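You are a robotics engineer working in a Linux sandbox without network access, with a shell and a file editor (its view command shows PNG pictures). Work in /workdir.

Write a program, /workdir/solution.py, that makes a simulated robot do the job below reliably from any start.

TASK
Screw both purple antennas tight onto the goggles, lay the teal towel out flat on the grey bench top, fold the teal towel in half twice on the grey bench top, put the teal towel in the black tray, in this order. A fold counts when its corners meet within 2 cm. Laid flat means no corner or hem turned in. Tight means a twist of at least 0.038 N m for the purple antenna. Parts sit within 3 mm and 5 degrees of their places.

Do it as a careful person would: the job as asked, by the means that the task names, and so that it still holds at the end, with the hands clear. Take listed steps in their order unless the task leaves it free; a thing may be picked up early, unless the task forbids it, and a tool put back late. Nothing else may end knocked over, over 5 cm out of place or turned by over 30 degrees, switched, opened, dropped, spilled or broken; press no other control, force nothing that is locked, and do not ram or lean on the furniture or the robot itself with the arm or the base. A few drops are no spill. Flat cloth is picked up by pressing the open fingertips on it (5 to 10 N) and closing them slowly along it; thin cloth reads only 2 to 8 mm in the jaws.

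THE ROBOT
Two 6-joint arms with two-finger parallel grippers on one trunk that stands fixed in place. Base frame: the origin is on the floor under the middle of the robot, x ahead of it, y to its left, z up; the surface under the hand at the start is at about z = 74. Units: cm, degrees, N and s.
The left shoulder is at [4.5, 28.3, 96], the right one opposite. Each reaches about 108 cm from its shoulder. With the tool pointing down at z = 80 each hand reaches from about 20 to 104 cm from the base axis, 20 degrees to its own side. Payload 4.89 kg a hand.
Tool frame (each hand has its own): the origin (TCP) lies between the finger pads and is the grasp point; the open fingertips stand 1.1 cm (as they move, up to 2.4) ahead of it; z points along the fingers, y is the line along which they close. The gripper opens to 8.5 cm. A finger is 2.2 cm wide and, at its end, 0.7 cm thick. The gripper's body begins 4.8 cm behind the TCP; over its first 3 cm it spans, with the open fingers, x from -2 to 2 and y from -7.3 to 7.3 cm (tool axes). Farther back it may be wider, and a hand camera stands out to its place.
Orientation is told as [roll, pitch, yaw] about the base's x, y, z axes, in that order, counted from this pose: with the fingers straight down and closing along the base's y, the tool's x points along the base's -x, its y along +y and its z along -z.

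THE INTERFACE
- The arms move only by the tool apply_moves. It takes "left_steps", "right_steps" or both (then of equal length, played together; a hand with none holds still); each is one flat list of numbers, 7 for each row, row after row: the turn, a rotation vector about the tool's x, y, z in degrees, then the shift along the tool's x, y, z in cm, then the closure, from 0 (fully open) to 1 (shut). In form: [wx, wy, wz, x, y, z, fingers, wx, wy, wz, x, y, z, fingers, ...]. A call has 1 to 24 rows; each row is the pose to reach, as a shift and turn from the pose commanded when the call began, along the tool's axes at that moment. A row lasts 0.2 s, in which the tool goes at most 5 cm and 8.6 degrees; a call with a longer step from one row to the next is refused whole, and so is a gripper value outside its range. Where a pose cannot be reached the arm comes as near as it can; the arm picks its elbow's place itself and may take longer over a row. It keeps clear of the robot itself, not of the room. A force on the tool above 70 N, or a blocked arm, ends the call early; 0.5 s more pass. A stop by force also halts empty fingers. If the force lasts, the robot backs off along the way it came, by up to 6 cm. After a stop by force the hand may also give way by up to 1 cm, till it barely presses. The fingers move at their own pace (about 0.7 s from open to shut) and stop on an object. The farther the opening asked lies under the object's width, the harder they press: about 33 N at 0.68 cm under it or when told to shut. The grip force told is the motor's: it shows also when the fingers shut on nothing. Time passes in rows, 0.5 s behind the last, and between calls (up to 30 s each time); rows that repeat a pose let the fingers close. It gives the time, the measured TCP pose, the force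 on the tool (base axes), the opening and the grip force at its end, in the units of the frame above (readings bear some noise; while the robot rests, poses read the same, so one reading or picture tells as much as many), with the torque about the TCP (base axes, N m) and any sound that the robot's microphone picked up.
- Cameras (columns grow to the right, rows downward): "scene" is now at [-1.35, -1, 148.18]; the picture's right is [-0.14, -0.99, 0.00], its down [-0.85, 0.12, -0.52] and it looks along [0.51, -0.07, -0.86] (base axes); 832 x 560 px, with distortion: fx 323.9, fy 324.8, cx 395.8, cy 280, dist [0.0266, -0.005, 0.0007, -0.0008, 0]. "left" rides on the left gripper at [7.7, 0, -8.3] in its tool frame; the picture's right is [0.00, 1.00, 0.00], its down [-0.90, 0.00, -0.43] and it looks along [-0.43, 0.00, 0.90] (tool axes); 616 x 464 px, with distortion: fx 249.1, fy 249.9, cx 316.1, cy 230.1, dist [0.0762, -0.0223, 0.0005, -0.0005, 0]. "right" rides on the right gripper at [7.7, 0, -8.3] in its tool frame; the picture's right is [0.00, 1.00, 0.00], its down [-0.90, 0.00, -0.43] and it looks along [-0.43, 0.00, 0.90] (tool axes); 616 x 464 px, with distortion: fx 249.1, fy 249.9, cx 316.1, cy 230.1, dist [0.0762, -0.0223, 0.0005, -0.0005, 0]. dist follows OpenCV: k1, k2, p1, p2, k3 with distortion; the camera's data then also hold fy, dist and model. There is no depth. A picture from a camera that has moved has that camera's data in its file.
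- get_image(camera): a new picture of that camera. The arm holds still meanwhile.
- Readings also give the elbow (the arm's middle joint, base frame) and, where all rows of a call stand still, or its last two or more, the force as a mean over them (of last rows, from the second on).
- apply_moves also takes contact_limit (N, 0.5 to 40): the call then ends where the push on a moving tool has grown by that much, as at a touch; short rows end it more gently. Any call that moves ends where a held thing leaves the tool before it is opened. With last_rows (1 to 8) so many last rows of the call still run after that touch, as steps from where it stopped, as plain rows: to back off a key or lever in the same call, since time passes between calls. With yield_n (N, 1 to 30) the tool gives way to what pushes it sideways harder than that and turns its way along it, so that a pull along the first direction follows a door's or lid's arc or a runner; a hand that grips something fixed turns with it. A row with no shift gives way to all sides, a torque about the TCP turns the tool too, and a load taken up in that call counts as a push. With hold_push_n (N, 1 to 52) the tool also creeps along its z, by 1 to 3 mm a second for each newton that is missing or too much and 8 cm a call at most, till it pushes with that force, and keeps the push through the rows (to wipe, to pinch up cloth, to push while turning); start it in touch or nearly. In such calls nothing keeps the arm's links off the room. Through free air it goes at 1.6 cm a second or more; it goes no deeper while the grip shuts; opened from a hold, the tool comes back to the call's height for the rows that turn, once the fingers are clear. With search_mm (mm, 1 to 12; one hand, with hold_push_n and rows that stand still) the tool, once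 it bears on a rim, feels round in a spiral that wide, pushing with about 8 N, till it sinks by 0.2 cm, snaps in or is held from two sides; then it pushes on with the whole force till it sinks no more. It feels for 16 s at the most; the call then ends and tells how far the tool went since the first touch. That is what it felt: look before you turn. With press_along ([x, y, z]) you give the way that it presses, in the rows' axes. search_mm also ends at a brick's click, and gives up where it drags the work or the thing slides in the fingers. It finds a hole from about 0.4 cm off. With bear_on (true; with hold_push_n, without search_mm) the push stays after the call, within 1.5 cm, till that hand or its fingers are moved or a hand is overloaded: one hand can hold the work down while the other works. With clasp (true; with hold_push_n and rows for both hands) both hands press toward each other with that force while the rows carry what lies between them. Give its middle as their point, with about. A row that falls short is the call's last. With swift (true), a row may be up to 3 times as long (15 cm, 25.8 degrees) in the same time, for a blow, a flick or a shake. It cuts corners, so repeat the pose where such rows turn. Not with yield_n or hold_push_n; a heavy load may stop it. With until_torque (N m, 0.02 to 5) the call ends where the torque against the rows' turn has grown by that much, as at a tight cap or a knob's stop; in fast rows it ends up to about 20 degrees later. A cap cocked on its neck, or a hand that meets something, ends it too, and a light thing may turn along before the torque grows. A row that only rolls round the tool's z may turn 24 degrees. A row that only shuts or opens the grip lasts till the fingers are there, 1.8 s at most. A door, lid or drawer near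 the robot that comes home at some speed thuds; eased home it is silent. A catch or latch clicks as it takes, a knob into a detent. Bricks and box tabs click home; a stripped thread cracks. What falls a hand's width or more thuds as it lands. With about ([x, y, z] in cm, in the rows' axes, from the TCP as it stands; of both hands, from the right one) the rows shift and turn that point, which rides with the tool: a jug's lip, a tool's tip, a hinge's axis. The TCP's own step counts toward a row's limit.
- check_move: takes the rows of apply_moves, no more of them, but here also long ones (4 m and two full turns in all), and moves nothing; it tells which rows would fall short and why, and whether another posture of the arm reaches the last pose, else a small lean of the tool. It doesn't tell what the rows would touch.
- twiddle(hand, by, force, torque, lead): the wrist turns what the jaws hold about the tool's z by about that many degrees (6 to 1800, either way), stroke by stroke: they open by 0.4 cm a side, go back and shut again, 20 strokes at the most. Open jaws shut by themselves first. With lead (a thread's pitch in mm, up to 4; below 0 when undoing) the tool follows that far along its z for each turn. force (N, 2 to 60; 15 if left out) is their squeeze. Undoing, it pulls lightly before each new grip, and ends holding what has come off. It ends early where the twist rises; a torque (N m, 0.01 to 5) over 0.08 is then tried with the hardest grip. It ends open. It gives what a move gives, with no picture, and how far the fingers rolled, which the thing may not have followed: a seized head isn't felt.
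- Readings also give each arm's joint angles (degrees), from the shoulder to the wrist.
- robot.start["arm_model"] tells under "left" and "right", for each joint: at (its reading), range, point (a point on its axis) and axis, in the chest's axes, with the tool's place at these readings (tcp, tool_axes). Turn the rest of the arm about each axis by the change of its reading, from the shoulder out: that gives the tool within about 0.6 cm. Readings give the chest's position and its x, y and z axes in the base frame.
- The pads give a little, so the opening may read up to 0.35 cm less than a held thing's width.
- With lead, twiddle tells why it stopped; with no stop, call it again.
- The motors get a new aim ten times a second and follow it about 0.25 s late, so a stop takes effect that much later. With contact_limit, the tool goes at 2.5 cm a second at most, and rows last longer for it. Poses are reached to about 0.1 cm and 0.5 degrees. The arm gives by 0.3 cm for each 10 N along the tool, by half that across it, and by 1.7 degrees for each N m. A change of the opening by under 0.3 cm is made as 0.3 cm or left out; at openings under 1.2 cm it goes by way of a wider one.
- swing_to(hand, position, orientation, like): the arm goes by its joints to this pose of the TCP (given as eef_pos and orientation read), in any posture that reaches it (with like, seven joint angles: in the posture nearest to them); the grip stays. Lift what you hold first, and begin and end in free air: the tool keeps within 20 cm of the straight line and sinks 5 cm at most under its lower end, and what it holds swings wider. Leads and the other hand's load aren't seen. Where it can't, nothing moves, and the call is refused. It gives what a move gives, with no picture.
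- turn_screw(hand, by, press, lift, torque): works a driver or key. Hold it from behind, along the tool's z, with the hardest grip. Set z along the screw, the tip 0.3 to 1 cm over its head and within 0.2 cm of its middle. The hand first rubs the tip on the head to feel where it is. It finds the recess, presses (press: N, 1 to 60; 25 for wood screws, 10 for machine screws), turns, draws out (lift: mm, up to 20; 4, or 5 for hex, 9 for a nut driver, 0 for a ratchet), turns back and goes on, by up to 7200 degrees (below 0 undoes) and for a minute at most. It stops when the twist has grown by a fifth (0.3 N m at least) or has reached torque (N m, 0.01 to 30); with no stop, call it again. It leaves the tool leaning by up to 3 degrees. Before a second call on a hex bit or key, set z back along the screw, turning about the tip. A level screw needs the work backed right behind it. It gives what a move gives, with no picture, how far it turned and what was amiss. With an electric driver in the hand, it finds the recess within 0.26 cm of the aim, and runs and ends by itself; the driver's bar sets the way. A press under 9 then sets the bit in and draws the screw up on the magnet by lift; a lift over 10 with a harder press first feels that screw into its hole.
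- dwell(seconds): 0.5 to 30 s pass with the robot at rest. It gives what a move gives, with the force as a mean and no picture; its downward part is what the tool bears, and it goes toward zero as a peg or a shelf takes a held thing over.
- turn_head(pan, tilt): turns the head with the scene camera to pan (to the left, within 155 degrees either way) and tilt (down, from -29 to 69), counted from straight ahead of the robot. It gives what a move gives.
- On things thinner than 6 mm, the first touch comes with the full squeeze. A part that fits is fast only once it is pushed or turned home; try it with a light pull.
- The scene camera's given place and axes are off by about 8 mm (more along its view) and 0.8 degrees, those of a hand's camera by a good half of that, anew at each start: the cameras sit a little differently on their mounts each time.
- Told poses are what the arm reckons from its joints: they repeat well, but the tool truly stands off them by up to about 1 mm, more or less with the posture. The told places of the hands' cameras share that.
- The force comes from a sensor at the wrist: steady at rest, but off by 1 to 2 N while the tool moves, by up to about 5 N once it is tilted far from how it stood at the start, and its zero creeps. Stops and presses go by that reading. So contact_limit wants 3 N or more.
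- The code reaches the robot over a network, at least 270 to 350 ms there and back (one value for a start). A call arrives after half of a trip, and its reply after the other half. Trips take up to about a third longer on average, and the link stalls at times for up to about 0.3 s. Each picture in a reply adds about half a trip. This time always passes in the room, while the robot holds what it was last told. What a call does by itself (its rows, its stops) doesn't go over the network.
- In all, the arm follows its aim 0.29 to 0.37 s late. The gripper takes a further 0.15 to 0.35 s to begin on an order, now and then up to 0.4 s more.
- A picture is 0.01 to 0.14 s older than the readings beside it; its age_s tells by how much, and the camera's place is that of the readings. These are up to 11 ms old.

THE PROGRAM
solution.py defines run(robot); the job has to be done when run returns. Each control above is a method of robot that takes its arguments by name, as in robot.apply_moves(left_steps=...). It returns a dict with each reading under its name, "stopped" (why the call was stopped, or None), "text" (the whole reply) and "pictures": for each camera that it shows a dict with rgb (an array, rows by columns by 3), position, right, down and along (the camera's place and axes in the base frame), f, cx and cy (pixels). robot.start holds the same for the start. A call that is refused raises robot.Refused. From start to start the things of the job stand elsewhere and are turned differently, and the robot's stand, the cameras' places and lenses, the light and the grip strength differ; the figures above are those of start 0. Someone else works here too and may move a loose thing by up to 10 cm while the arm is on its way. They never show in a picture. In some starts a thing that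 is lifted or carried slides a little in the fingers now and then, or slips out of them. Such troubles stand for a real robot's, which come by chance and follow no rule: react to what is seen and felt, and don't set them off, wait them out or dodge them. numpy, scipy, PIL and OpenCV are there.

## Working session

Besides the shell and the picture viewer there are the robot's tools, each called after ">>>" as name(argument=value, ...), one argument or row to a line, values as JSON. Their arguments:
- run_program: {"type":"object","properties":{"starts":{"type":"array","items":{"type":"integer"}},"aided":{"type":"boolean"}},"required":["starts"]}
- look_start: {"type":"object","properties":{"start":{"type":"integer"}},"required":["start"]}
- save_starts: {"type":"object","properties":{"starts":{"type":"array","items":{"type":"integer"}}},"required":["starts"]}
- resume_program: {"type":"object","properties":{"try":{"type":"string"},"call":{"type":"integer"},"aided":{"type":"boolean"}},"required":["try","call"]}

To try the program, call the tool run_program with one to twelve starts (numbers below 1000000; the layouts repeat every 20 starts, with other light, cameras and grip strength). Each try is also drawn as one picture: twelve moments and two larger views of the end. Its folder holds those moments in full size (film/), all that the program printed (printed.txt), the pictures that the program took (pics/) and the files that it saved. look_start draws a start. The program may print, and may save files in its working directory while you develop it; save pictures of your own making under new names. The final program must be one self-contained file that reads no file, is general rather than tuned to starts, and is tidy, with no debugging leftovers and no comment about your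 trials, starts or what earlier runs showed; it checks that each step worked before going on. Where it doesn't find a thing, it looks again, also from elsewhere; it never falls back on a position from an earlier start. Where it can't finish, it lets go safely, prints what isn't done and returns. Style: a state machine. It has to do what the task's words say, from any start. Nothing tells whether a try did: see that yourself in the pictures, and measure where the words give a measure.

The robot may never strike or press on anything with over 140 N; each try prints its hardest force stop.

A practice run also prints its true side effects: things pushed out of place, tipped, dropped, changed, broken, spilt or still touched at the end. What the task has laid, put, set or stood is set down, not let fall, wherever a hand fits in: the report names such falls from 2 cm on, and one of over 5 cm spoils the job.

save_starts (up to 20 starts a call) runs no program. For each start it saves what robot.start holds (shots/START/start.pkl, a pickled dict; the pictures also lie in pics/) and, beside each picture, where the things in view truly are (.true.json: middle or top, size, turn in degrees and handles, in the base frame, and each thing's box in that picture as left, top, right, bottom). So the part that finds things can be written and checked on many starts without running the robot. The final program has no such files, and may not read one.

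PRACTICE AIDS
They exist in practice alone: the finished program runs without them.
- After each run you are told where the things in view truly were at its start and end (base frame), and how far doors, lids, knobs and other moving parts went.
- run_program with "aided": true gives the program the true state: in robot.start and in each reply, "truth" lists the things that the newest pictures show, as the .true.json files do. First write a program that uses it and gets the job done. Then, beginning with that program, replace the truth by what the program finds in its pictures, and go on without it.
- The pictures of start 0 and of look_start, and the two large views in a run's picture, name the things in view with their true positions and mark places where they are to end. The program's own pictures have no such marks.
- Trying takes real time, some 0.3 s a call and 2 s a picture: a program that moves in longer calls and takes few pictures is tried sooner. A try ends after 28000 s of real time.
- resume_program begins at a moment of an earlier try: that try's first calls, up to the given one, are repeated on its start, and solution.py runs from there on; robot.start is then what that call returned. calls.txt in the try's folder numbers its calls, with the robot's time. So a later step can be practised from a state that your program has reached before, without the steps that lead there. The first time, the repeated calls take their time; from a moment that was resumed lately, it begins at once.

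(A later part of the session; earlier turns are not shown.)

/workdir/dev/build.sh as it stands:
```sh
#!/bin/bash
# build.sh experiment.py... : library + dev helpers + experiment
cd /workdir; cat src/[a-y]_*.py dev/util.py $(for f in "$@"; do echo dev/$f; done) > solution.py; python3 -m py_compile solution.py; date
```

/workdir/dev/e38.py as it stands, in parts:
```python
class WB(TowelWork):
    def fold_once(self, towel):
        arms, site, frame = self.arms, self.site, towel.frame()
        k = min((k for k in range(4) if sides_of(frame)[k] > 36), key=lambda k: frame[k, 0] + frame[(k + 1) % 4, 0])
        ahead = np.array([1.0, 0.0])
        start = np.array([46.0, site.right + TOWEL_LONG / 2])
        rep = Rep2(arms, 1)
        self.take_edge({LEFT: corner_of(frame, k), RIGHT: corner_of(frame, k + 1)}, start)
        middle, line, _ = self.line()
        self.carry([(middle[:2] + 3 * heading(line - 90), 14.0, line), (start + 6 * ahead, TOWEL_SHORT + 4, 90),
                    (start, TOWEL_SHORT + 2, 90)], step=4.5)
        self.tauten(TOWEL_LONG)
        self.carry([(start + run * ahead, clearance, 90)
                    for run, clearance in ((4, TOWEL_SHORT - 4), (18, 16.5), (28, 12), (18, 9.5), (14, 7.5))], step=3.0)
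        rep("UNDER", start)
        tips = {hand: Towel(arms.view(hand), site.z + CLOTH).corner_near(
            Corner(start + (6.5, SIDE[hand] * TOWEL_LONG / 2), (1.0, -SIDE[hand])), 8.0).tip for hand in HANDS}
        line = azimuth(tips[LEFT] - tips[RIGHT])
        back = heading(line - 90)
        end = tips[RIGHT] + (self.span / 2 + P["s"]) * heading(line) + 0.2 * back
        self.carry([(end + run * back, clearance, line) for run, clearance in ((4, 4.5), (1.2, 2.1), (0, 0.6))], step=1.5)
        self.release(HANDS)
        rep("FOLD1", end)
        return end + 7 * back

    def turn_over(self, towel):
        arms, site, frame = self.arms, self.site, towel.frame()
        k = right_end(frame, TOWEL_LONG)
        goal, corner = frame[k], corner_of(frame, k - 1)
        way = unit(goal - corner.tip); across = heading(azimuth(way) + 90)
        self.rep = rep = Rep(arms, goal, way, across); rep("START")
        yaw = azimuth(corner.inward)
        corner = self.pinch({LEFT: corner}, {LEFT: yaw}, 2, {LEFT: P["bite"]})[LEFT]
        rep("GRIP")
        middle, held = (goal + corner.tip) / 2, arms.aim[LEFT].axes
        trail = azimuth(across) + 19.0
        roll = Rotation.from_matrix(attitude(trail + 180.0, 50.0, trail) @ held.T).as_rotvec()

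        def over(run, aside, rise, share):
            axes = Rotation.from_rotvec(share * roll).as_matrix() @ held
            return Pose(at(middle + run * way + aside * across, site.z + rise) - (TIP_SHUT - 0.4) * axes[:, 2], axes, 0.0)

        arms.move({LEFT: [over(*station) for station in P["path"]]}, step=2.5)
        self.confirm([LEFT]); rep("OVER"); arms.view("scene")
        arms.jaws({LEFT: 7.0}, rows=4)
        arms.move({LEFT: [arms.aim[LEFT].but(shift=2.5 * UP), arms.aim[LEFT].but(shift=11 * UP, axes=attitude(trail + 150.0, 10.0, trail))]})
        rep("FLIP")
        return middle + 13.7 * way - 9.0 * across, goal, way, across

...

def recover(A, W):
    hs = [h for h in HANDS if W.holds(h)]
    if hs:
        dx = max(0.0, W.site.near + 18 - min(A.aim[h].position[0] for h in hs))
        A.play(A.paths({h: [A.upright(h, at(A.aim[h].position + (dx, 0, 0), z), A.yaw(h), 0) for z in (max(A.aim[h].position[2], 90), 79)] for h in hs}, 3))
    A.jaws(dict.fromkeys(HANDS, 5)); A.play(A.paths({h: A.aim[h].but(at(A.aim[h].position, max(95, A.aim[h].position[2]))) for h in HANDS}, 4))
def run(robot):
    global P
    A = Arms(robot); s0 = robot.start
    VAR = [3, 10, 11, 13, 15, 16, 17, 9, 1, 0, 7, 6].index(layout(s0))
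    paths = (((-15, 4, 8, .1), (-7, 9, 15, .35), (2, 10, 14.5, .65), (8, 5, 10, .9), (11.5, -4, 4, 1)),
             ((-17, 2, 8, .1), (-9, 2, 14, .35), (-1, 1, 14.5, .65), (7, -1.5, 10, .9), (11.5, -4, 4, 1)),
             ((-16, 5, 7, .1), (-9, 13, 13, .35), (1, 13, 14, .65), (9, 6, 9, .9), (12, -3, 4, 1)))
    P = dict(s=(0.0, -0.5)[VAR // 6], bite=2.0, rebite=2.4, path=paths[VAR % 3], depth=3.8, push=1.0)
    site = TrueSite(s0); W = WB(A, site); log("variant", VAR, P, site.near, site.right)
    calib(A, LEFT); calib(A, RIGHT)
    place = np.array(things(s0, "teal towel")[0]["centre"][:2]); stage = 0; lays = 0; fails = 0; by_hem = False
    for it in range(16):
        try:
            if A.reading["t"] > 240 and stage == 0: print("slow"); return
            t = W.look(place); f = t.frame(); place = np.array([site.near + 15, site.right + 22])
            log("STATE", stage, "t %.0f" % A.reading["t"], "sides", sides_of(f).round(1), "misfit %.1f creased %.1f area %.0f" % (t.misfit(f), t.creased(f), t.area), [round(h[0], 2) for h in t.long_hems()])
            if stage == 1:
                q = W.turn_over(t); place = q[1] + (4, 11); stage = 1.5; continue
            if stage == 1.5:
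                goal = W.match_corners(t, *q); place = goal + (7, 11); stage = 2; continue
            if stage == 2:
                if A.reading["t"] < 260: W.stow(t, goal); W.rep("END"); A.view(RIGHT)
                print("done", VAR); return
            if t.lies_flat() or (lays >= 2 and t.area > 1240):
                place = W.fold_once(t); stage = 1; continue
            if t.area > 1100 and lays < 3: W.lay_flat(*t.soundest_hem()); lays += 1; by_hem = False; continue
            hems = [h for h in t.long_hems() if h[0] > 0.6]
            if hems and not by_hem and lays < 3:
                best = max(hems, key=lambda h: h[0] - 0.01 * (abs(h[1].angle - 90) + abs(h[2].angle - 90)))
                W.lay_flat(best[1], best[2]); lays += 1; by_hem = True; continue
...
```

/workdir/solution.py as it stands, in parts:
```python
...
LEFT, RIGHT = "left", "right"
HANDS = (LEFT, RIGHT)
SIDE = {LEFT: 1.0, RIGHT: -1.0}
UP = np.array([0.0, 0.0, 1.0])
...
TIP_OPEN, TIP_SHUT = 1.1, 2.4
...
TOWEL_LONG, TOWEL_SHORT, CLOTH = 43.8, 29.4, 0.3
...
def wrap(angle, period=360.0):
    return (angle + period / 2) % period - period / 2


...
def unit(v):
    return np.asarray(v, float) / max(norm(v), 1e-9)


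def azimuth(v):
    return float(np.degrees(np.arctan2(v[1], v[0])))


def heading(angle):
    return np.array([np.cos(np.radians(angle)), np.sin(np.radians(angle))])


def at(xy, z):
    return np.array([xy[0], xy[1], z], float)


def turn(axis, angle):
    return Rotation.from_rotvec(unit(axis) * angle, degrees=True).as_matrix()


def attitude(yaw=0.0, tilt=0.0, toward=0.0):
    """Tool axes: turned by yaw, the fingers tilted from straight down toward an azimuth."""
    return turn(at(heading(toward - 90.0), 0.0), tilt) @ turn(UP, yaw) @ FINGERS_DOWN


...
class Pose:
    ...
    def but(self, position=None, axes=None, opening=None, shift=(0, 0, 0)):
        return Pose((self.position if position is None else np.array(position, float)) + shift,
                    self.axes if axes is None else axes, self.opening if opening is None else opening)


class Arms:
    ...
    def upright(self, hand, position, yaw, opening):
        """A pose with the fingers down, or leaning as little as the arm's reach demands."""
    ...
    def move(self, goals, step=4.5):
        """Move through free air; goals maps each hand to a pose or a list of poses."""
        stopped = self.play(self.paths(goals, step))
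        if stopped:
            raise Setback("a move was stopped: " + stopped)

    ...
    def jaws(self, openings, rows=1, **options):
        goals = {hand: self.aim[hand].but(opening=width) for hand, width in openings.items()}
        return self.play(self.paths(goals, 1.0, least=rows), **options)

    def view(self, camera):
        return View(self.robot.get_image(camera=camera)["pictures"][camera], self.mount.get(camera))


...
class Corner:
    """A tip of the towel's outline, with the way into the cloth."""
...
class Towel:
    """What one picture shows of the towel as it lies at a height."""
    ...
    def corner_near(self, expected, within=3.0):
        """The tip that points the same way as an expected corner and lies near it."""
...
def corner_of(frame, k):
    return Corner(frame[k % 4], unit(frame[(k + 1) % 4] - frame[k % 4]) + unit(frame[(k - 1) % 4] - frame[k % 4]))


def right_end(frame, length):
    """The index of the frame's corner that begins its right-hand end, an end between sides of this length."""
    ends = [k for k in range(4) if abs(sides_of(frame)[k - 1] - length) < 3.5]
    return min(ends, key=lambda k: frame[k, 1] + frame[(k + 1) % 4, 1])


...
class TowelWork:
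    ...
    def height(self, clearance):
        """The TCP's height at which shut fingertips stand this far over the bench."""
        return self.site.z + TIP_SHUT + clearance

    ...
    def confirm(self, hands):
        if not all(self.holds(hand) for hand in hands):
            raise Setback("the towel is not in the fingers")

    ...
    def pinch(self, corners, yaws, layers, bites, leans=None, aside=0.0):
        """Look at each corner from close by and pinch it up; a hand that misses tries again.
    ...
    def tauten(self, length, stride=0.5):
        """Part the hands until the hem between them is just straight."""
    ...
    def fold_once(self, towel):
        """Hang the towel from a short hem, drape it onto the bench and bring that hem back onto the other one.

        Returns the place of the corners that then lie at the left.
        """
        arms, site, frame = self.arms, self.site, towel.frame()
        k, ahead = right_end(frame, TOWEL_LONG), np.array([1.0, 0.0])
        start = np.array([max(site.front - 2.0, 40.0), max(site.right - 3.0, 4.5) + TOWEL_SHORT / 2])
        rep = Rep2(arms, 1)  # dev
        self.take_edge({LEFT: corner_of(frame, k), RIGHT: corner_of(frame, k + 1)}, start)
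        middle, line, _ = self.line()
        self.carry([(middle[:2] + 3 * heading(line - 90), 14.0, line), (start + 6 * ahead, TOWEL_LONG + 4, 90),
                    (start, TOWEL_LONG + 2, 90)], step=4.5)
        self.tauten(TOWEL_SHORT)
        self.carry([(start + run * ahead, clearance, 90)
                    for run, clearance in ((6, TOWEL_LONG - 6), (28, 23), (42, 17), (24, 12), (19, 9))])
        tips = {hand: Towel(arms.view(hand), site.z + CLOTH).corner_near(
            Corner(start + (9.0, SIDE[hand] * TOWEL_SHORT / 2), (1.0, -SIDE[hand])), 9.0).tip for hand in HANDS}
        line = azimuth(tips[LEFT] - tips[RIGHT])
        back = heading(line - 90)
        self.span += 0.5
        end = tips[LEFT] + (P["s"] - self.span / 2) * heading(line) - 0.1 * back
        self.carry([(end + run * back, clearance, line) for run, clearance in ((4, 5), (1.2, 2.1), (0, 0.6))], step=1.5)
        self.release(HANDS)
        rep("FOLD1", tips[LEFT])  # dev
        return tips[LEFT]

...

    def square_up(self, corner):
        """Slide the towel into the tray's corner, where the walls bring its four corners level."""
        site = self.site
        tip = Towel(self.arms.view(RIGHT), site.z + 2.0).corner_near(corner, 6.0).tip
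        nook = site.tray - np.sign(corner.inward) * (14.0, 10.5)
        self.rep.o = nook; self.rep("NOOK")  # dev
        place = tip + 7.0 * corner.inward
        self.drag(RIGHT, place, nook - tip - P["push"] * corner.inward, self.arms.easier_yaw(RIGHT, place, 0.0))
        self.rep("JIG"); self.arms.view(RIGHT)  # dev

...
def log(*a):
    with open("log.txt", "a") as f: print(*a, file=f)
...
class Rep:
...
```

```bash
cd /workdir && python3 - <<'E'
s=open('dev/e38.py').read()
a=s.index('    def turn_over'); b=s.index('def recover')
stow=open('/tmp/stow45.txt').read(); stow=stow[:stow.index('    def square_up')]
new='''    splay = dict.fromkeys(HANDS, 0.0)

    def link_hands(self):
        super().link_hands(); self.splay = dict.fromkeys(HANDS, 0.0)

    def carry(self, stations, step=3.5):
        middle, line, _ = self.line()
        last, goals = np.array([*middle, line]), {hand: [] for hand in HANDS}
        for place, clearance, line, *_ in stations:
            station = np.array([*place, self.height(clearance), last[3] + wrap(line - last[3])])
            for q in np.linspace(last, station, 2 + int(abs(station[3] - last[3]) / 15))[1:]:
                for hand in HANDS:
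                    position = q[:3] + at(SIDE[hand] * self.span / 2 * heading(q[3]), 0.0)
                    pose = self.arms.upright(hand, position, q[3] + self.yaws[hand], 0.0)
                    goals[hand].append(pose.but(axes=turn(at(heading(q[3] + 90), 0.0), SIDE[hand] * self.splay[hand]) @ pose.axes))
            last = station
        self.arms.move(goals, step)
        self.confirm(HANDS)

    def fold_again(self, towel):
        arms, site, frame = self.arms, self.site, towel.frame()
        k, ahead, bite = right_end(frame, TOWEL_LONG), np.array([1.0, 0.0]), P["bite"]
        loose, creased = corner_of(frame, k), corner_of(frame, k + 1)
        way = unit(frame[k - 1] - frame[k]); across = heading(azimuth(way) - 90)
        self.rep = rep = Rep(arms, frame[k - 1], way, across); rep("START")
        self.pinch({LEFT: loose}, {LEFT: azimuth(loose.inward)}, 2, {LEFT: bite})
        held = arms.aim[LEFT]
        axes = turn(at(way, 0.0), -26.0) @ held.axes
        arms.move({LEFT: held.but(held.position + TIP_SHUT * (held.axes - axes)[:, 2] - 0.8 * UP, axes)})
        self.pinch({RIGHT: creased}, {RIGHT: azimuth(creased.inward)}, 2, {RIGHT: 1.0}, leans={RIGHT: 10})
        rep("GRIP")
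        self.link_hands(); self.splay = dict.fromkeys(HANDS, 12.0)
        middle, line, span = self.line()
        self.span = span - 0.6
        start = np.array([max(site.front + 6.0, 40.0), max(site.right + 6.0, 10.0)])
        self.carry([(middle[:2] + 3 * heading(line - 90), 14.0, line), (start + 8 * ahead + (0, 4), TOWEL_LONG + 4, 90),
                    (start, TOWEL_LONG + 3, 90)], step=4.0)
        self.tauten(span + 1.0)
        rep.o, rep.w, rep.a = start + (0, self.span / 2), ahead, np.array([0, -1.0]); rep("HANG"); arms.view("scene")
        self.carry([(start + run * ahead, clearance, 90)
                    for run, clearance in ((6, TOWEL_LONG - 6), (28, 23), (41, 17), (24, 12.5), (19, 9.5))])
        rep("UNDER")
        tips = {hand: Towel(arms.view(hand), site.z + 2 * CLOTH).corner_near(
            Corner(start + (9.0, SIDE[hand] * TOWEL_SHORT / 4), (1.0, -SIDE[hand])), 8.0).tip for hand in HANDS}
        line = azimuth(tips[LEFT] - tips[RIGHT])
        back = heading(line - 90)
        end = tips[LEFT] - (0.7 * bite - 0.5 + self.span / 2) * heading(line) + 0.7 * bite * back
        log("  under", (tips[LEFT] - start).round(1), (tips[RIGHT] - start).round(1), "span %.1f" % self.span); rep.o = tips[LEFT]
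        self.carry([(end + run * back, clearance, line) for run, clearance in ((4, 5.6), (1.2, 2.7), (0, 1.2))], step=1.5)
        rep("LAID")
        arms.jaws({LEFT: 2 * bite + 2.0, RIGHT: 4.5}, rows=3)
        arms.move({hand: arms.aim[hand].but(shift=-12 * arms.aim[hand].axes[:, 2]) for hand in HANDS})
        rep("FOLD2")
        return tips[LEFT]

'''+stow
s=s[:a]+new+s[b:]
s=s.replace("start = np.array([46.0, site.right + TOWEL_LONG / 2])","start = np.array([max(site.front + 2.0, 40.0), site.right + TOWEL_LONG / 2])")
s=s.replace('end = tips[RIGHT] + (self.span / 2 + P["s"]) * heading(line) + 0.2 * back','end = tips[LEFT] + (P["s"] - self.span / 2) * heading(line) - 0.1 * back')
a=s.index('    paths = ('); b=s.index('    site = TrueSite')
s=s[:a]+'    P = dict(s=(-0.3, 0.5)[VAR // 6], bite=(2.0, 1.5)[VAR % 2], depth=3.8, push=1.0)\n'+s[b:]
a=s.index('                q = W.turn_over'); b=s.index('            if stage == 2')
s=s[:a]+'                goal = W.fold_again(t); place = goal + (11, -7); stage = 2; continue\n'+s[b:]
s=s.replace('A.reading["t"] < 260: W.stow','A.reading["t"] < 250: W.stow')
open('dev/e40.py','w').write(s)
E
dev/build.sh e40.py; python3 - <<'E'
import sys; sys.path.insert(0,'/workdir')
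exec(open('/workdir/solution.py').read())
# sign checks
way=np.array([0,1.0]); print("L lean fingers", (turn(at(way,0),-26)@attitude(45))[:,2].round(2))
for h in HANDS: print(h, (turn(at(heading(180),0), SIDE[h]*12)@attitude(0))[:,2].round(2))
E
```

```text
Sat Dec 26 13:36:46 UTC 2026
L lean fingers [ 0.44  0.   -0.9 ]
left [-0.   -0.21 -0.98]
right [ 0.    0.21 -0.98]
```

```bash
cd /workdir && python3 - <<'E'
s=open('dev/e40.py').read()
s=s.replace('''        self.pinch({LEFT: loose}, {LEFT: azimuth(loose.inward)}, 2, {LEFT: bite})
''','''        arms.move({RIGHT: arms.upright(RIGHT, at(creased.tip + (7, -12), site.z + 20), azimuth(creased.inward), 6.0)})
        self.pinch({LEFT: loose}, {LEFT: azimuth(loose.inward)}, 2, {LEFT: bite})
''')
open('dev/e40.py','w').write(s)
E
dev/build.sh e40.py
```

```text
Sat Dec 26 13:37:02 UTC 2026
```

>>> run_program(
  starts=[3,10,11,13,15,16,17,9,1,0,7,6],
  aided=true,
)

```text
start 3: the program ran to its end; ended at 255 s after 124 calls; force stops 0; side effects: none; picture: runs/052_start3/film.png
truly, at the start (base frame, cm): video goggles middle [45.1, -24.2, 76.6], turned 64.0 degrees; purple antenna middle [64.5, -30.9, 74.8], turned -63.0 degrees; purple antenna middle [68.3, -25.8, 74.8], turned 150.0 degrees; teal towel middle [61.2, -1.1, 76.6], its own corners [[60.4, 1.2, 74.3], [52.7, -9.6, 74.7], [68.4, -9.6, 74.8], [55.0, 10.9, 76.0]], 23% lying open; grey bench top top [64.9, 16.0, 74.0], turned -90.0 degrees; black tray top [48.9, -51.8, 74.4], turned -90.0 degrees; antenna holder middle [58.9, -29.0, 74.9], turned -90.0 degrees; black tray middle [48.9, -51.8, 75.7], turned -90.0 degrees
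truly, at the end (base frame, cm): video goggles middle [45.1, -24.2, 76.6], turned 64.0 degrees; purple antenna middle [64.5, -30.9, 74.8], turned -63.0 degrees; purple antenna middle [68.3, -25.8, 74.8], turned 150.0 degrees; teal towel middle [63.6, 9.1, 75.3], its own corners [[56.1, 15.4, 74.3], [51.7, 14.0, 74.3], [52.3, 14.8, 74.5], [52.2, 14.9, 75.4]], 27% lying open; grey bench top top [64.9, 16.0, 74.0], turned -90.0 degrees; black tray top [48.9, -51.8, 74.4], turned -90.0 degrees; black tray middle [48.9, -51.8, 75.7], turned -90.0 degrees; antenna holder middle [58.9, -29.0, 74.9], turned -90.0 degrees
done 0

start 10: the program ran to its end; ended at 266 s after 123 calls; force stops 0; side effects: none; picture: runs/052_start10/film.png
truly, at the start (base frame, cm): video goggles middle [47.6, -18.3, 76.6], turned -73.0 degrees; purple antenna middle [70.5, -28.8, 74.8], turned 92.0 degrees; purple antenna middle [62.9, -32.0, 74.8], turned -2.0 degrees; teal towel middle [59.3, 8.0, 76.6], its own corners [[56.9, 11.1, 74.3], [52.6, -2.2, 74.7], [64.9, 13.5, 74.4], [52.4, 19.3, 74.3]], 25% lying open; grey bench top top [69.9, 21.0, 74.0], turned -90.0 degrees; black tray top [53.9, -46.8, 74.4], turned -90.0 degrees; antenna holder middle [63.9, -24.0, 74.9], turned -90.0 degrees; black tray middle [53.9, -46.8, 75.7], turned -90.0 degrees
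truly, at the end (base frame, cm): video goggles middle [47.6, -18.3, 76.6], turned -73.0 degrees; purple antenna middle [70.5, -28.8, 74.8], turned 92.0 degrees; purple antenna middle [62.9, -32.0, 74.8], turned -2.0 degrees; teal towel middle [55.3, -47.9, 76.1], its own corners [[45.1, -41.5, 75.2], [44.3, -42.6, 77.9], [46.4, -41.4, 74.7], [44.6, -42.8, 74.7]], 24% lying open; grey bench top top [69.9, 21.0, 74.0], turned -90.0 degrees; black tray top [53.9, -46.8, 74.4], turned -90.0 degrees; black tray middle [53.9, -46.8, 75.7], turned -90.0 degrees; antenna holder middle [63.9, -24.0, 74.9], turned -90.0 degrees; folded orange t-shirt middle [54.4, 83.2, 77.1], turned -89.0 degrees
done 1

start 11: the program ran to its end; ended at 306 s after 150 calls; force stops 1, the hardest at 70 N; side effects: none; picture: runs/052_start11/film.png
truly, at the start (base frame, cm): video goggles middle [46.4, -28.5, 76.6], turned -39.0 degrees; purple antenna middle [67.4, -41.8, 74.8], turned 39.0 degrees; purple antenna middle [60.3, -33.3, 74.8], turned 178.0 degrees; teal towel middle [56.3, -2.4, 76.4], its own corners [[55.4, 1.5, 74.3], [49.9, -11.6, 74.5], [63.7, -10.6, 77.6], [49.2, 11.2, 74.3]], 25% lying open; grey bench top top [69.9, 11.0, 74.0], turned -90.0 degrees; black tray top [53.9, -56.8, 74.4], turned -90.0 degrees; antenna holder middle [63.9, -34.0, 74.9], turned -90.0 degrees; black tray middle [53.9, -56.8, 75.7], turned -90.0 degrees
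truly, at the end (base frame, cm): video goggles middle [46.4, -28.5, 76.6], turned -39.0 degrees; teal towel middle [47.0, 14.4, 74.6], its own corners [[38.7, 40.2, 74.3], [62.5, 24.0, 74.3], [38.3, -12.1, 74.9], [61.7, 5.4, 74.3]], 60% lying open; grey bench top top [69.9, 11.0, 74.0], turned -90.0 degrees; black tray top [53.9, -56.8, 74.4], turned -90.0 degrees; folded orange t-shirt middle [54.4, 73.2, 77.1], turned -89.0 degrees; folded orange t-shirt middle [55.2, 73.7, 75.0], turned -91.0 degrees
slow

start 13: the program ran to its end; ended at 284 s after 132 calls; force stops 0; side effects: none; picture: runs/052_start13/film.png
truly, at the start (base frame, cm): video goggles middle [43.9, -18.8, 76.6], turned 122.0 degrees; purple antenna middle [66.5, -29.8, 74.8], turned 18.0 degrees; purple antenna middle [67.0, -21.3, 74.8], turned 93.0 degrees; teal towel middle [55.8, 8.0, 76.5], its own corners [[54.5, 11.2, 74.3], [48.4, -1.1, 74.6], [63.2, -0.5, 75.5], [49.0, 21.0, 74.3]], 25% lying open; grey bench top top [64.9, 21.0, 74.0], turned -90.0 degrees; black tray top [48.9, -46.8, 74.4], turned -90.0 degrees; antenna holder middle [58.9, -24.0, 74.9], turned -90.0 degrees; black tray middle [48.9, -46.8, 75.7], turned -90.0 degrees
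truly, at the end (base frame, cm): video goggles middle [43.9, -18.8, 76.6], turned 122.0 degrees; teal towel middle [45.2, 23.9, 74.7], its own corners [[59.3, 32.8, 74.3], [36.7, 49.6, 75.1], [61.7, 14.8, 74.3], [37.2, -1.9, 74.4]], 60% lying open; grey bench top top [64.9, 21.0, 74.0], turned -90.0 degrees; black tray top [48.9, -46.8, 74.4], turned -90.0 degrees; antenna holder middle [58.9, -24.0, 74.9], turned -90.0 degrees; folded orange t-shirt middle [49.4, 83.2, 77.1], turned -89.0 degrees; folded orange t-shirt middle [50.2, 83.7, 75.0], turned -91.0 degrees
slow

start 15: the program ran to its end; ended at 249 s after 116 calls; force stops 0; side effects: none; picture: runs/052_start15/film.png
truly, at the start (base frame, cm): video goggles middle [31.9, -14.1, 76.6], turned 59.0 degrees; purple antenna middle [37.7, -31.7, 74.8], turned -1.0 degrees; purple antenna middle [30.6, -32.5, 74.8], turned 91.0 degrees; teal towel middle [50.1, 7.8, 76.4], its own corners [[48.9, 10.1, 74.3], [41.2, -0.4, 74.9], [56.9, -1.1, 77.0], [43.2, 17.7, 74.3]], 25% lying open; grey bench top top [54.9, 21.0, 74.0], turned -90.0 degrees; black tray top [38.9, -46.8, 74.4], turned -90.0 degrees; antenna holder middle [48.9, -24.0, 74.9], turned -90.0 degrees; black tray middle [38.9, -46.8, 75.7], turned -90.0 degrees
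truly, at the end (base frame, cm): video goggles middle [31.9, -14.1, 76.6], turned 59.0 degrees; purple antenna middle [37.7, -31.7, 74.8], turned -1.0 degrees; purple antenna middle [30.6, -32.5, 74.8], turned 91.0 degrees; teal towel middle [51.3, 25.9, 74.3], its own corners [[37.5, 47.8, 74.6], [66.8, 47.1, 74.7], [66.6, 4.5, 74.3], [37.2, 4.0, 74.3]], 98% lying open; grey bench top top [54.9, 21.0, 74.0], turned -90.0 degrees; antenna holder middle [48.9, -24.0, 74.9], turned -90.0 degrees; orange club t-shirt middle [72.7, 82.0, 77.5], its own corners (two of the hem, then the upper outer ends) [[64.7, 82.5, 74.2], [72.3, 84.3, 74.1], [74.4, 72.2, 74.1], [66.7, 89.3, 74.3]], the middle of its top edge [81.9, 76.8, 74.2], 17% lying open
slow

start 16: the program ran to its end; ended at 254 s after 122 calls; force stops 1, the hardest at 70 N; side effects: none; picture: runs/052_start16/film.png
truly, at the start (base frame, cm): video goggles middle [39.0, -25.7, 76.6], turned 105.0 degrees; purple antenna middle [56.0, -24.4, 74.8], turned -120.0 degrees; purple antenna middle [48.7, -41.6, 74.8], turned 94.0 degrees; teal towel middle [45.8, -9.3, 76.7], its own corners [[45.2, -7.4, 74.3], [36.9, -17.2, 74.8], [54.7, -9.9, 76.0], [40.6, 4.2, 74.3]], 23% lying open; grey bench top top [59.9, 11.0, 74.0], turned -90.0 degrees; black tray top [43.9, -56.8, 74.4], turned -90.0 degrees; black tray middle [43.9, -56.8, 75.7], turned -90.0 degrees; antenna holder middle [53.9, -34.0, 74.9], turned -90.0 degrees
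truly, at the end (base frame, cm): video goggles middle [39.0, -25.7, 76.6], turned 105.0 degrees; purple antenna middle [56.0, -24.4, 74.8], turned -120.0 degrees; purple antenna middle [48.7, -41.6, 74.8], turned 94.0 degrees; teal towel middle [44.3, -56.7, 76.4], its own corners [[35.1, -48.4, 76.2], [34.7, -48.0, 77.5], [39.3, -49.7, 75.0], [36.0, -49.6, 74.7]], 23% lying open; grey bench top top [59.9, 11.0, 74.0], turned -90.0 degrees; black tray middle [43.9, -56.8, 75.7], turned -90.0 degrees; antenna holder middle [53.9, -34.0, 74.9], turned -90.0 degrees; folded orange t-shirt middle [44.3, 73.2, 77.1], turned -89.0 degrees; folded orange t-shirt middle [45.2, 73.7, 75.0], turned -91.0 degrees
done 5

start 17: the program ran to its end; ended at 259 s after 128 calls; force stops 0; side effects: none; picture: runs/052_start17/film.png
truly, at the start (base frame, cm): video goggles middle [35.4, -25.6, 76.6], turned 1.0 degrees; purple antenna middle [46.6, -14.6, 74.8], turned 60.0 degrees; purple antenna middle [57.6, -21.0, 74.8], turned 7.0 degrees; teal towel middle [53.0, -1.1, 76.6], its own corners [[52.4, 1.2, 74.3], [44.0, -9.0, 74.7], [60.8, -0.2, 75.3], [49.3, 14.2, 74.3]], 25% lying open; grey bench top top [59.9, 21.0, 74.0], turned -90.0 degrees; black tray top [43.9, -46.8, 74.4], turned -90.0 degrees; antenna holder middle [53.9, -24.0, 74.9], turned -90.0 degrees; black tray middle [43.9, -46.8, 75.7], turned -90.0 degrees
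truly, at the end (base frame, cm): video goggles middle [35.4, -25.6, 76.6], turned 1.0 degrees; purple antenna middle [46.6, -14.6, 74.8], turned 60.0 degrees; purple antenna middle [57.6, -21.0, 74.8], turned 7.0 degrees; teal towel middle [44.9, -47.4, 76.0], its own corners [[33.7, -42.0, 76.5], [35.0, -40.8, 76.1], [34.3, -42.5, 74.7], [33.8, -41.8, 75.1]], 24% lying open; grey bench top top [59.9, 21.0, 74.0], turned -90.0 degrees; black tray top [43.9, -46.8, 74.4], turned -90.0 degrees; black tray middle [43.9, -46.8, 75.7], turned -90.0 degrees; antenna holder middle [53.9, -24.0, 74.9], turned -90.0 degrees; folded orange t-shirt middle [44.3, 83.2, 77.1], turned -89.0 degrees; folded orange t-shirt middle [45.2, 83.7, 75.0], turned -91.0 degrees
done 6

start 9: the program ran to its end; ended at 313 s after 148 calls; force stops 0; side effects: none; picture: runs/052_start9/film.png
truly, at the start (base frame, cm): video goggles middle [41.3, -12.8, 76.6], turned 125.0 degrees; purple antenna middle [65.5, -11.7, 74.8], turned -101.0 degrees; purple antenna middle [65.2, -23.1, 74.8], turned -47.0 degrees; teal towel middle [59.8, 7.8, 76.5], its own corners [[59.6, 10.8, 74.3], [50.8, 0.2, 74.6], [67.2, 10.9, 75.0], [56.1, 22.1, 74.3]], 24% lying open; grey bench top top [64.9, 26.0, 74.0], turned -90.0 degrees; black tray top [48.9, -41.8, 74.4], turned -90.0 degrees; antenna holder middle [58.9, -19.0, 74.9], turned -90.0 degrees; black tray middle [48.9, -41.8, 75.7], turned -90.0 degrees
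truly, at the end (base frame, cm): video goggles middle [41.3, -12.8, 76.6], turned 125.0 degrees; purple antenna middle [65.5, -11.7, 74.8], turned -101.0 degrees; purple antenna middle [65.2, -23.1, 74.8], turned -47.0 degrees; teal towel middle [61.5, 12.3, 75.3], its own corners [[50.5, 19.2, 74.5], [52.6, 18.0, 74.3], [52.1, 20.0, 75.7], [51.0, 19.9, 74.7]], 26% lying open; grey bench top top [64.9, 26.0, 74.0], turned -90.0 degrees; black tray top [48.9, -41.8, 74.4], turned -90.0 degrees; black tray middle [48.9, -41.8, 75.7], turned -90.0 degrees; antenna holder middle [58.9, -19.0, 74.9], turned -90.0 degrees
done 7

start 1: the program ran to its end; ended at 300 s after 145 calls; force stops 1, the hardest at 70 N; side effects: none; picture: runs/052_start1/film.png
truly, at the start (base frame, cm): video goggles middle [41.7, -35.2, 76.6], turned 88.0 degrees; purple antenna middle [50.4, -43.4, 74.8], turned 168.0 degrees; purple antenna middle [33.3, -27.5, 74.8], turned -95.0 degrees; teal towel middle [51.1, -10.5, 76.5], its own corners [[49.5, -8.0, 74.3], [43.7, -19.6, 74.9], [57.8, -6.9, 74.3], [43.0, 0.7, 74.3]], 24% lying open; grey bench top top [59.9, 11.0, 74.0], turned -90.0 degrees; black tray top [43.9, -56.8, 74.4], turned -90.0 degrees; antenna holder middle [53.9, -34.0, 74.9], turned -90.0 degrees; black tray middle [43.9, -56.8, 75.7], turned -90.0 degrees
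truly, at the end (base frame, cm): video goggles middle [41.7, -35.2, 76.6], turned 88.0 degrees; purple antenna middle [50.4, -43.4, 74.8], turned 168.0 degrees; purple antenna middle [33.3, -27.5, 74.8], turned -95.0 degrees; teal towel middle [62.3, 11.3, 75.3], its own corners [[50.8, 18.1, 74.3], [55.6, 19.4, 74.6], [51.6, 17.2, 75.5], [51.4, 17.9, 74.8]], 27% lying open; grey bench top top [59.9, 11.0, 74.0], turned -90.0 degrees; black tray top [43.9, -56.8, 74.4], turned -90.0 degrees; black tray middle [43.9, -56.8, 75.7], turned -90.0 degrees; antenna holder middle [53.9, -34.0, 74.9], turned -90.0 degrees
done 8

start 0: the program ran to its end; ended at 247 s after 122 calls; force stops 0; side effects: none; picture: runs/052_start0/film.png
truly, at the start (base frame, cm): video goggles middle [31.5, -10.3, 76.6], turned 123.0 degrees; purple antenna middle [56.8, -22.8, 74.8], turned 45.0 degrees; purple antenna middle [51.7, -28.4, 74.8], turned 152.0 degrees; teal towel middle [47.5, 4.2, 76.1], its own corners [[45.8, 6.1, 74.3], [38.9, -5.5, 74.7], [64.9, 5.4, 74.3], [40.1, 15.3, 75.2]], 32% lying open; grey bench top top [54.9, 26.0, 74.0], turned -90.0 degrees; black tray top [38.9, -41.8, 74.4], turned -90.0 degrees; antenna holder middle [48.9, -19.0, 74.9], turned -90.0 degrees; black tray middle [38.9, -41.8, 75.7], turned -90.0 degrees
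truly, at the end (base frame, cm): video goggles middle [31.5, -10.3, 76.6], turned 123.0 degrees; purple antenna middle [56.8, -22.8, 74.8], turned 45.0 degrees; purple antenna middle [51.7, -28.4, 74.8], turned 152.0 degrees; teal towel middle [40.3, -42.1, 75.9], its own corners [[29.3, -36.0, 77.9], [29.4, -36.0, 76.3], [28.9, -36.2, 75.9], [31.4, -35.8, 74.7]], 24% lying open; grey bench top top [54.9, 26.0, 74.0], turned -90.0 degrees; black tray top [38.9, -41.8, 74.4], turned -90.0 degrees; black tray middle [38.9, -41.8, 75.7], turned -90.0 degrees; antenna holder middle [48.9, -19.0, 74.9], turned -90.0 degrees
done 9

start 7: the program ran to its end; ended at 266 s after 126 calls; force stops 1, the hardest at 70 N; side effects: none; picture: runs/052_start7/film.png
truly, at the start (base frame, cm): video goggles middle [40.3, -16.4, 76.6], turned -66.0 degrees; purple antenna middle [61.2, -15.4, 74.8], turned -148.0 degrees; purple antenna middle [63.6, -30.1, 74.8], turned 36.0 degrees; teal towel middle [56.4, -2.0, 76.4], its own corners [[54.9, 0.9, 74.3], [48.9, -10.9, 75.0], [63.9, -0.2, 74.3], [48.6, 9.6, 74.3]], 24% lying open; grey bench top top [64.9, 21.0, 74.0], turned -90.0 degrees; black tray top [48.9, -46.8, 74.4], turned -90.0 degrees; antenna holder middle [58.9, -24.0, 74.9], turned -90.0 degrees; black tray middle [48.9, -46.8, 75.7], turned -90.0 degrees
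truly, at the end (base frame, cm): video goggles middle [40.3, -16.4, 76.6], turned -66.0 degrees; purple antenna middle [61.2, -15.4, 74.8], turned -148.0 degrees; purple antenna middle [63.6, -30.1, 74.8], turned 36.0 degrees; teal towel middle [49.9, -47.7, 76.1], its own corners [[38.2, -42.4, 76.4], [39.1, -40.9, 76.3], [40.9, -41.2, 74.8], [39.3, -41.4, 74.7]], 23% lying open; grey bench top top [64.9, 21.0, 74.0], turned -90.0 degrees; black tray top [48.9, -46.8, 74.4], turned -90.0 degrees; black tray middle [48.9, -46.8, 75.7], turned -90.0 degrees; antenna holder middle [58.9, -24.0, 74.9], turned -90.0 degrees; folded orange t-shirt middle [49.4, 83.2, 77.1], turned -89.0 degrees
done 10

start 6: the program ran to its end; ended at 302 s after 155 calls; force stops 1, the hardest at 70 N; side effects: none; picture: runs/052_start6/film.png
truly, at the start (base frame, cm): video goggles middle [35.1, -13.2, 76.6], turned -1.0 degrees; purple antenna middle [56.4, -17.9, 74.8], turned -121.0 degrees; purple antenna middle [54.5, -13.9, 74.8], turned -132.0 degrees; teal towel middle [47.1, 2.4, 76.3], its own corners [[46.2, 4.3, 74.3], [39.3, -5.7, 74.6], [57.4, -4.8, 77.1], [40.4, 15.1, 74.3]], 24% lying open; grey bench top top [54.9, 26.0, 74.0], turned -90.0 degrees; black tray top [38.9, -41.8, 74.4], turned -90.0 degrees; antenna holder middle [48.9, -19.0, 74.9], turned -90.0 degrees; black tray middle [38.9, -41.8, 75.7], turned -90.0 degrees
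truly, at the end (base frame, cm): video goggles middle [35.1, -13.2, 76.6], turned -1.0 degrees; purple antenna middle [56.4, -17.9, 74.8], turned -121.0 degrees; purple antenna middle [54.5, -13.9, 74.8], turned -132.0 degrees; teal towel middle [62.3, 10.4, 75.4], its own corners [[51.5, 17.0, 76.3], [53.0, 17.5, 76.8], [53.3, 15.7, 74.3], [51.0, 16.0, 76.0]], 27% lying open; grey bench top top [54.9, 26.0, 74.0], turned -90.0 degrees; black tray top [38.9, -41.8, 74.4], turned -90.0 degrees; black tray middle [38.9, -41.8, 75.7], turned -90.0 degrees; antenna holder middle [48.9, -19.0, 74.9], turned -90.0 degrees
done 11
```

```bash
cd /workdir; for s in 3 10 11 13 15 16 17 9 1 0 7 6; do echo "== $s"; grep -E "^(FOLD2|START|GRIP|UNDER C|LAID|END|SETBACK|STATE 2)" runs/052_start$s/log.txt | cut -c1-105; grep -o "hand out of reach[^|]*|" runs/052_start$s/log.txt; done
```

```text
== 3
START C(0.2 0.1 0.3) D(-0.2 0.5 0.9) B(-42.9 -0.1 1.4) A(-43.4 0.1 0.3) max 43.7 (0.52, 75.9) F 0.7
GRIP C(-1.1 0.6 0.3) D(-1.6 0.8 0.9) B(-42.8 0.0 2.8) A(-42.7 0.8 1.5) max 41.7 (0.46, 79.7) F 6.5
UNDER C(11.7 0.5 0.4) D(16.3 -0.5 0.4) B(18.0 -0.7 10.9) A(18.1 -0.3 9.5) max 6.4 (0.27, 86.6) F 2.8
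LAID C(-0.5 0.1 0.3) D(4.1 -0.9 0.4) B(0.5 0.2 2.6) A(0.6 0.5 1.2) max 4.7 (0.27, 78.9) F 2.5
FOLD2 C(-0.5 1.0 0.3) D(3.9 -0.4 0.3) B(0.0 0.1 1.4) A(0.1 0.2 0.5) max 4.6 (0.27, 78.3) F 0.8
STATE 2 t 255 sides [15.3 21.  17.3 23.3] misfit 1.4 creased 11.6 area 354 []
== 10
START C(0.3 -0.1 0.3) D(-0.0 -0.3 1.3) B(-43.1 0.9 1.1) A(-43.5 0.5 0.6) max 43.8 (0.52, 76.0) F 0.9
GRIP C(-1.2 0.4 0.3) D(-1.7 0.2 1.3) B(-42.6 0.4 2.6) A(-42.9 0.4 2.9) max 41.6 (0.45, 79.7) F 4.9
UNDER C(12.5 -0.4 1.2) D(14.3 -2.3 0.3) B(18.7 -0.3 10.7) A(18.4 -0.3 11.1) max 6.2 (0.26, 86.3) F 0.8
LAID C(-1.2 0.8 0.8) D(0.7 -1.2 0.3) B(0.7 0.1 2.4) A(0.4 0.2 2.8) max 2.8 (0.25, 78.9) F 1.6
FOLD2 C(-1.2 2.1 1.0) D(0.5 -0.0 0.3) B(-0.3 0.5 2.3) A(-0.6 1.4 2.1) max 2.7 (0.26, 78.4) F 1.2
STATE 2 t 222 sides [15.2 20.5 14.9 23.4] misfit 1.6 creased 3.1 area 324 []
END C(-0.2 2.2 0.7) D(1.7 0.8 0.7) B(-0.5 2.0 3.9) A(0.4 0.9 1.2) max 2.4 (0.24, 79.9) F 0.7
== 11
== 13
== 15
== 16
START C(0.3 0.5 0.3) D(-0.5 0.6 1.6) B(-43.0 0.9 1.0) A(-43.3 0.6 0.4) max 43.6 (0.52, 76.1) F 0.5
GRIP C(-1.4 0.9 0.3) D(-2.0 1.2 1.5) B(-42.8 0.1 3.8) A(-42.6 0.5 3.3) max 41.5 (0.45, 79.7) F 5.3
UNDER C(12.9 0.3 0.3) D(17.4 -0.9 0.3) B(18.3 -0.7 11.8) A(18.5 -0.5 11.2) max 5.7 (0.26, 86.7) F 0.6
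LAID C(-0.3 0.4 0.3) D(4.1 -0.9 0.3) B(0.3 -0.2 3.5) A(0.6 -0.0 2.9) max 4.6 (0.26, 79.2) F 0.4
FOLD2 C(-0.2 1.8 0.3) D(4.0 0.1 0.3) B(-0.1 -0.4 2.2) A(-0.4 0.8 1.3) max 4.5 (0.27, 78.6) F 1.0
STATE 2 t 210 sides [15.2 20.8 17.3 23.1] misfit 1.7 creased 5.2 area 349 []
END C(1.7 1.1 0.7) D(4.9 0.6 1.0) B(0.1 -0.2 3.5) A(0.6 0.1 2.2) max 4.9 (0.23, 79.6) F 0.2
== 17
START C(-0.4 -0.0 0.3) D(-0.1 0.3 0.8) B(-42.6 -0.1 1.6) A(-44.1 0.2 0.6) max 44.0 (0.51, 76.0) F 0.5
GRIP C(-1.9 0.5 0.3) D(-1.6 1.1 0.7) B(-42.6 0.5 3.2) A(-42.5 0.8 3.6) max 41.1 (0.46, 79.6) F 1.5
UNDER C(13.3 -2.3 1.1) D(13.8 -1.0 0.6) B(18.8 -0.2 11.4) A(18.6 0.0 11.6) max 5.9 (0.26, 86.7) F 0.5
LAID C(-0.4 -0.3 0.5) D(0.2 0.9 0.3) B(1.2 0.7 3.1) A(1.1 0.9 3.4) max 1.9 (0.25, 78.6) F 1.2
FOLD2 C(-0.5 0.8 0.6) D(0.2 2.0 0.3) B(1.1 0.2 2.3) A(0.6 1.6 2.8) max 2.0 (0.26, 77.9) F 0.9
STATE 2 t 213 sides [15.7 20.6 15.1 23.1] misfit 0.9 creased 3.4 area 334 []
END C(-0.7 2.0 1.1) D(-0.2 2.7 0.7) B(0.5 0.9 2.1) A(-0.8 2.2 2.5) max 1.8 (0.24, 78.9) F 0.9
== 9
START C(-0.4 -0.2 0.3) D(-0.2 0.4 0.9) B(-42.5 0.4 1.0) A(-44.1 0.3 0.3) max 43.9 (0.53, 76.0) F 0.7
GRIP C(-2.2 0.4 0.3) D(-1.8 1.2 0.9) B(-42.7 0.9 3.4) A(-43.6 0.4 2.3) max 41.8 (0.45, 79.8) F 1.9
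UNDER C(11.1 -3.8 0.6) D(13.1 -2.3 0.3) B(19.2 0.4 11.3) A(18.3 -0.3 10.3) max 9.1 (0.28, 86.6) F 0.5
LAID C(-0.6 -0.2 0.8) D(1.5 1.3 0.3) B(1.3 0.9 3.1) A(0.4 0.2 2.1) max 2.6 (0.26, 78.2) F 0.3
FOLD2 C(-0.9 1.2 0.5) D(1.2 2.4 0.3) B(0.7 0.4 1.7) A(-0.4 0.5 0.7) max 2.5 (0.26, 78.3) F 1.0
STATE 2 t 312 sides [20.8 15.4 23.8 15.6] misfit 1.6 creased 0.8 area 339 []
== 1
START C(-0.4 0.9 0.3) D(-0.2 1.2 0.9) B(-42.8 0.7 1.1) A(-43.7 0.5 0.3) max 43.5 (0.51, 76.0) F 0.5
GRIP C(-2.0 1.4 0.3) D(-1.9 1.7 0.9) B(-42.9 1.4 2.2) A(-43.3 1.0 1.4) max 41.4 (0.45, 79.7) F 3.0
UNDER C(11.5 -3.2 0.3) D(17.4 -3.7 2.2) B(18.3 -0.2 10.2) A(17.8 -0.7 9.7) max 7.4 (0.27, 86.5) F 0.5
LAID C(-0.6 -0.3 0.3) D(5.4 -0.9 1.6) B(0.7 0.6 2.0) A(0.3 0.2 1.5) max 6.0 (0.26, 78.4) F 1.2
FOLD2 C(-0.7 0.1 0.3) D(4.1 -1.2 0.6) B(0.1 1.0 1.5) A(-0.1 0.3 0.8) max 5.0 (0.27, 79.2) F 1.0
STATE 2 t 299 sides [20.8 15.8 24.1 14.5] misfit 1.8 creased 9.8 area 329 []
== 0
START C(-0.3 0.3 0.3) D(-0.1 0.4 0.8) B(-42.9 0.6 0.9) A(-44.1 0.3 0.3) max 44.0 (0.53, 75.9) F 1.0
GRIP C(-1.4 1.1 0.3) D(-1.4 1.5 0.8) B(-42.8 0.6 3.7) A(-43.3 0.5 2.8) max 42.0 (0.47, 79.7) F 1.6
UNDER C(10.7 -1.9 1.0) D(13.1 -1.8 0.3) B(19.3 0.6 11.6) A(18.8 0.2 10.8) max 9.0 (0.28, 86.5) F 1.7
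LAID C(-0.4 -0.2 0.6) D(2.0 -0.1 0.3) B(1.4 1.0 3.3) A(0.9 0.7 2.5) max 2.4 (0.26, 78.6) F 2.2
FOLD2 C(-0.4 -0.0 0.7) D(1.9 -0.0 0.3) B(0.5 0.1 2.4) A(0.7 -0.0 1.4) max 2.3 (0.26, 78.0) F 1.1
STATE 2 t 205 sides [21.4 15.2 23.3 15.2] misfit 0.8 creased 0.4 area 335 []
END C(-0.2 1.3 1.9) D(2.4 1.0 0.7) B(0.3 1.1 3.9) A(0.4 1.1 2.3) max 2.5 (0.24, 78.4) F 0.5
== 7
START C(0.1 0.1 0.3) D(-0.2 0.6 1.7) B(-42.6 -0.0 1.1) A(-43.7 -0.1 0.8) max 43.7 (0.52, 76.0) F 0.9
GRIP C(-1.4 0.7 0.3) D(-1.6 1.3 1.6) B(-42.6 -0.3 3.5) A(-42.9 -0.1 2.9) max 41.4 (0.46, 79.6) F 2.8
UNDER C(13.5 -1.9 0.3) D(15.6 -2.5 0.3) B(18.2 -0.6 11.2) A(18.1 -0.5 10.8) max 4.9 (0.26, 86.5) F 1.4
LAID C(-0.6 0.0 0.3) D(1.6 -0.5 0.3) B(0.6 0.2 2.9) A(0.4 0.3 2.5) max 2.3 (0.26, 78.7) F 1.3
FOLD2 C(-0.6 1.0 0.3) D(1.5 0.3 0.3) B(-0.4 0.6 1.7) A(-0.8 2.6 1.6) max 3.3 (0.25, 78.3) F 1.4
STATE 2 t 222 sides [15.1 21.  15.6 22.8] misfit 0.9 creased 2.2 area 332 []
END C(0.0 1.6 0.7) D(1.6 1.3 0.8) B(-0.2 1.1 2.3) A(-1.0 2.6 2.4) max 3.0 (0.23, 78.7) F 0.5
== 6
START C(-1.7 2.3 0.3) D(0.0 1.9 2.9) B(-41.7 1.3 0.9) A(-43.0 1.0 0.5) max 43.1 (0.53, 76.9) F 0.8
GRIP C(-3.7 2.3 0.3) D(-1.8 2.0 2.1) B(-41.8 1.0 4.0) A(-42.8 0.5 3.4) max 41.1 (0.45, 79.9) F 1.3
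UNDER C(11.6 -1.7 2.5) D(13.8 -1.3 0.3) B(19.3 0.3 12.6) A(18.0 -0.8 11.4) max 8.0 (0.28, 87.2) F 1.0
LAID C(-1.3 -0.4 1.2) D(1.2 0.5 0.2) B(1.5 0.7 4.4) A(0.1 -0.3 3.1) max 3.0 (0.27, 79.6) F 1.4
FOLD2 C(-1.0 1.1 2.0) D(1.3 1.4 0.3) B(1.0 -0.4 2.8) A(-0.5 0.1 2.3) max 2.5 (0.27, 78.4) F 0.9
STATE 2 t 302 sides [15.3 21.1 16.3 23.3] misfit 1.6 creased 3.4 area 345 []
```

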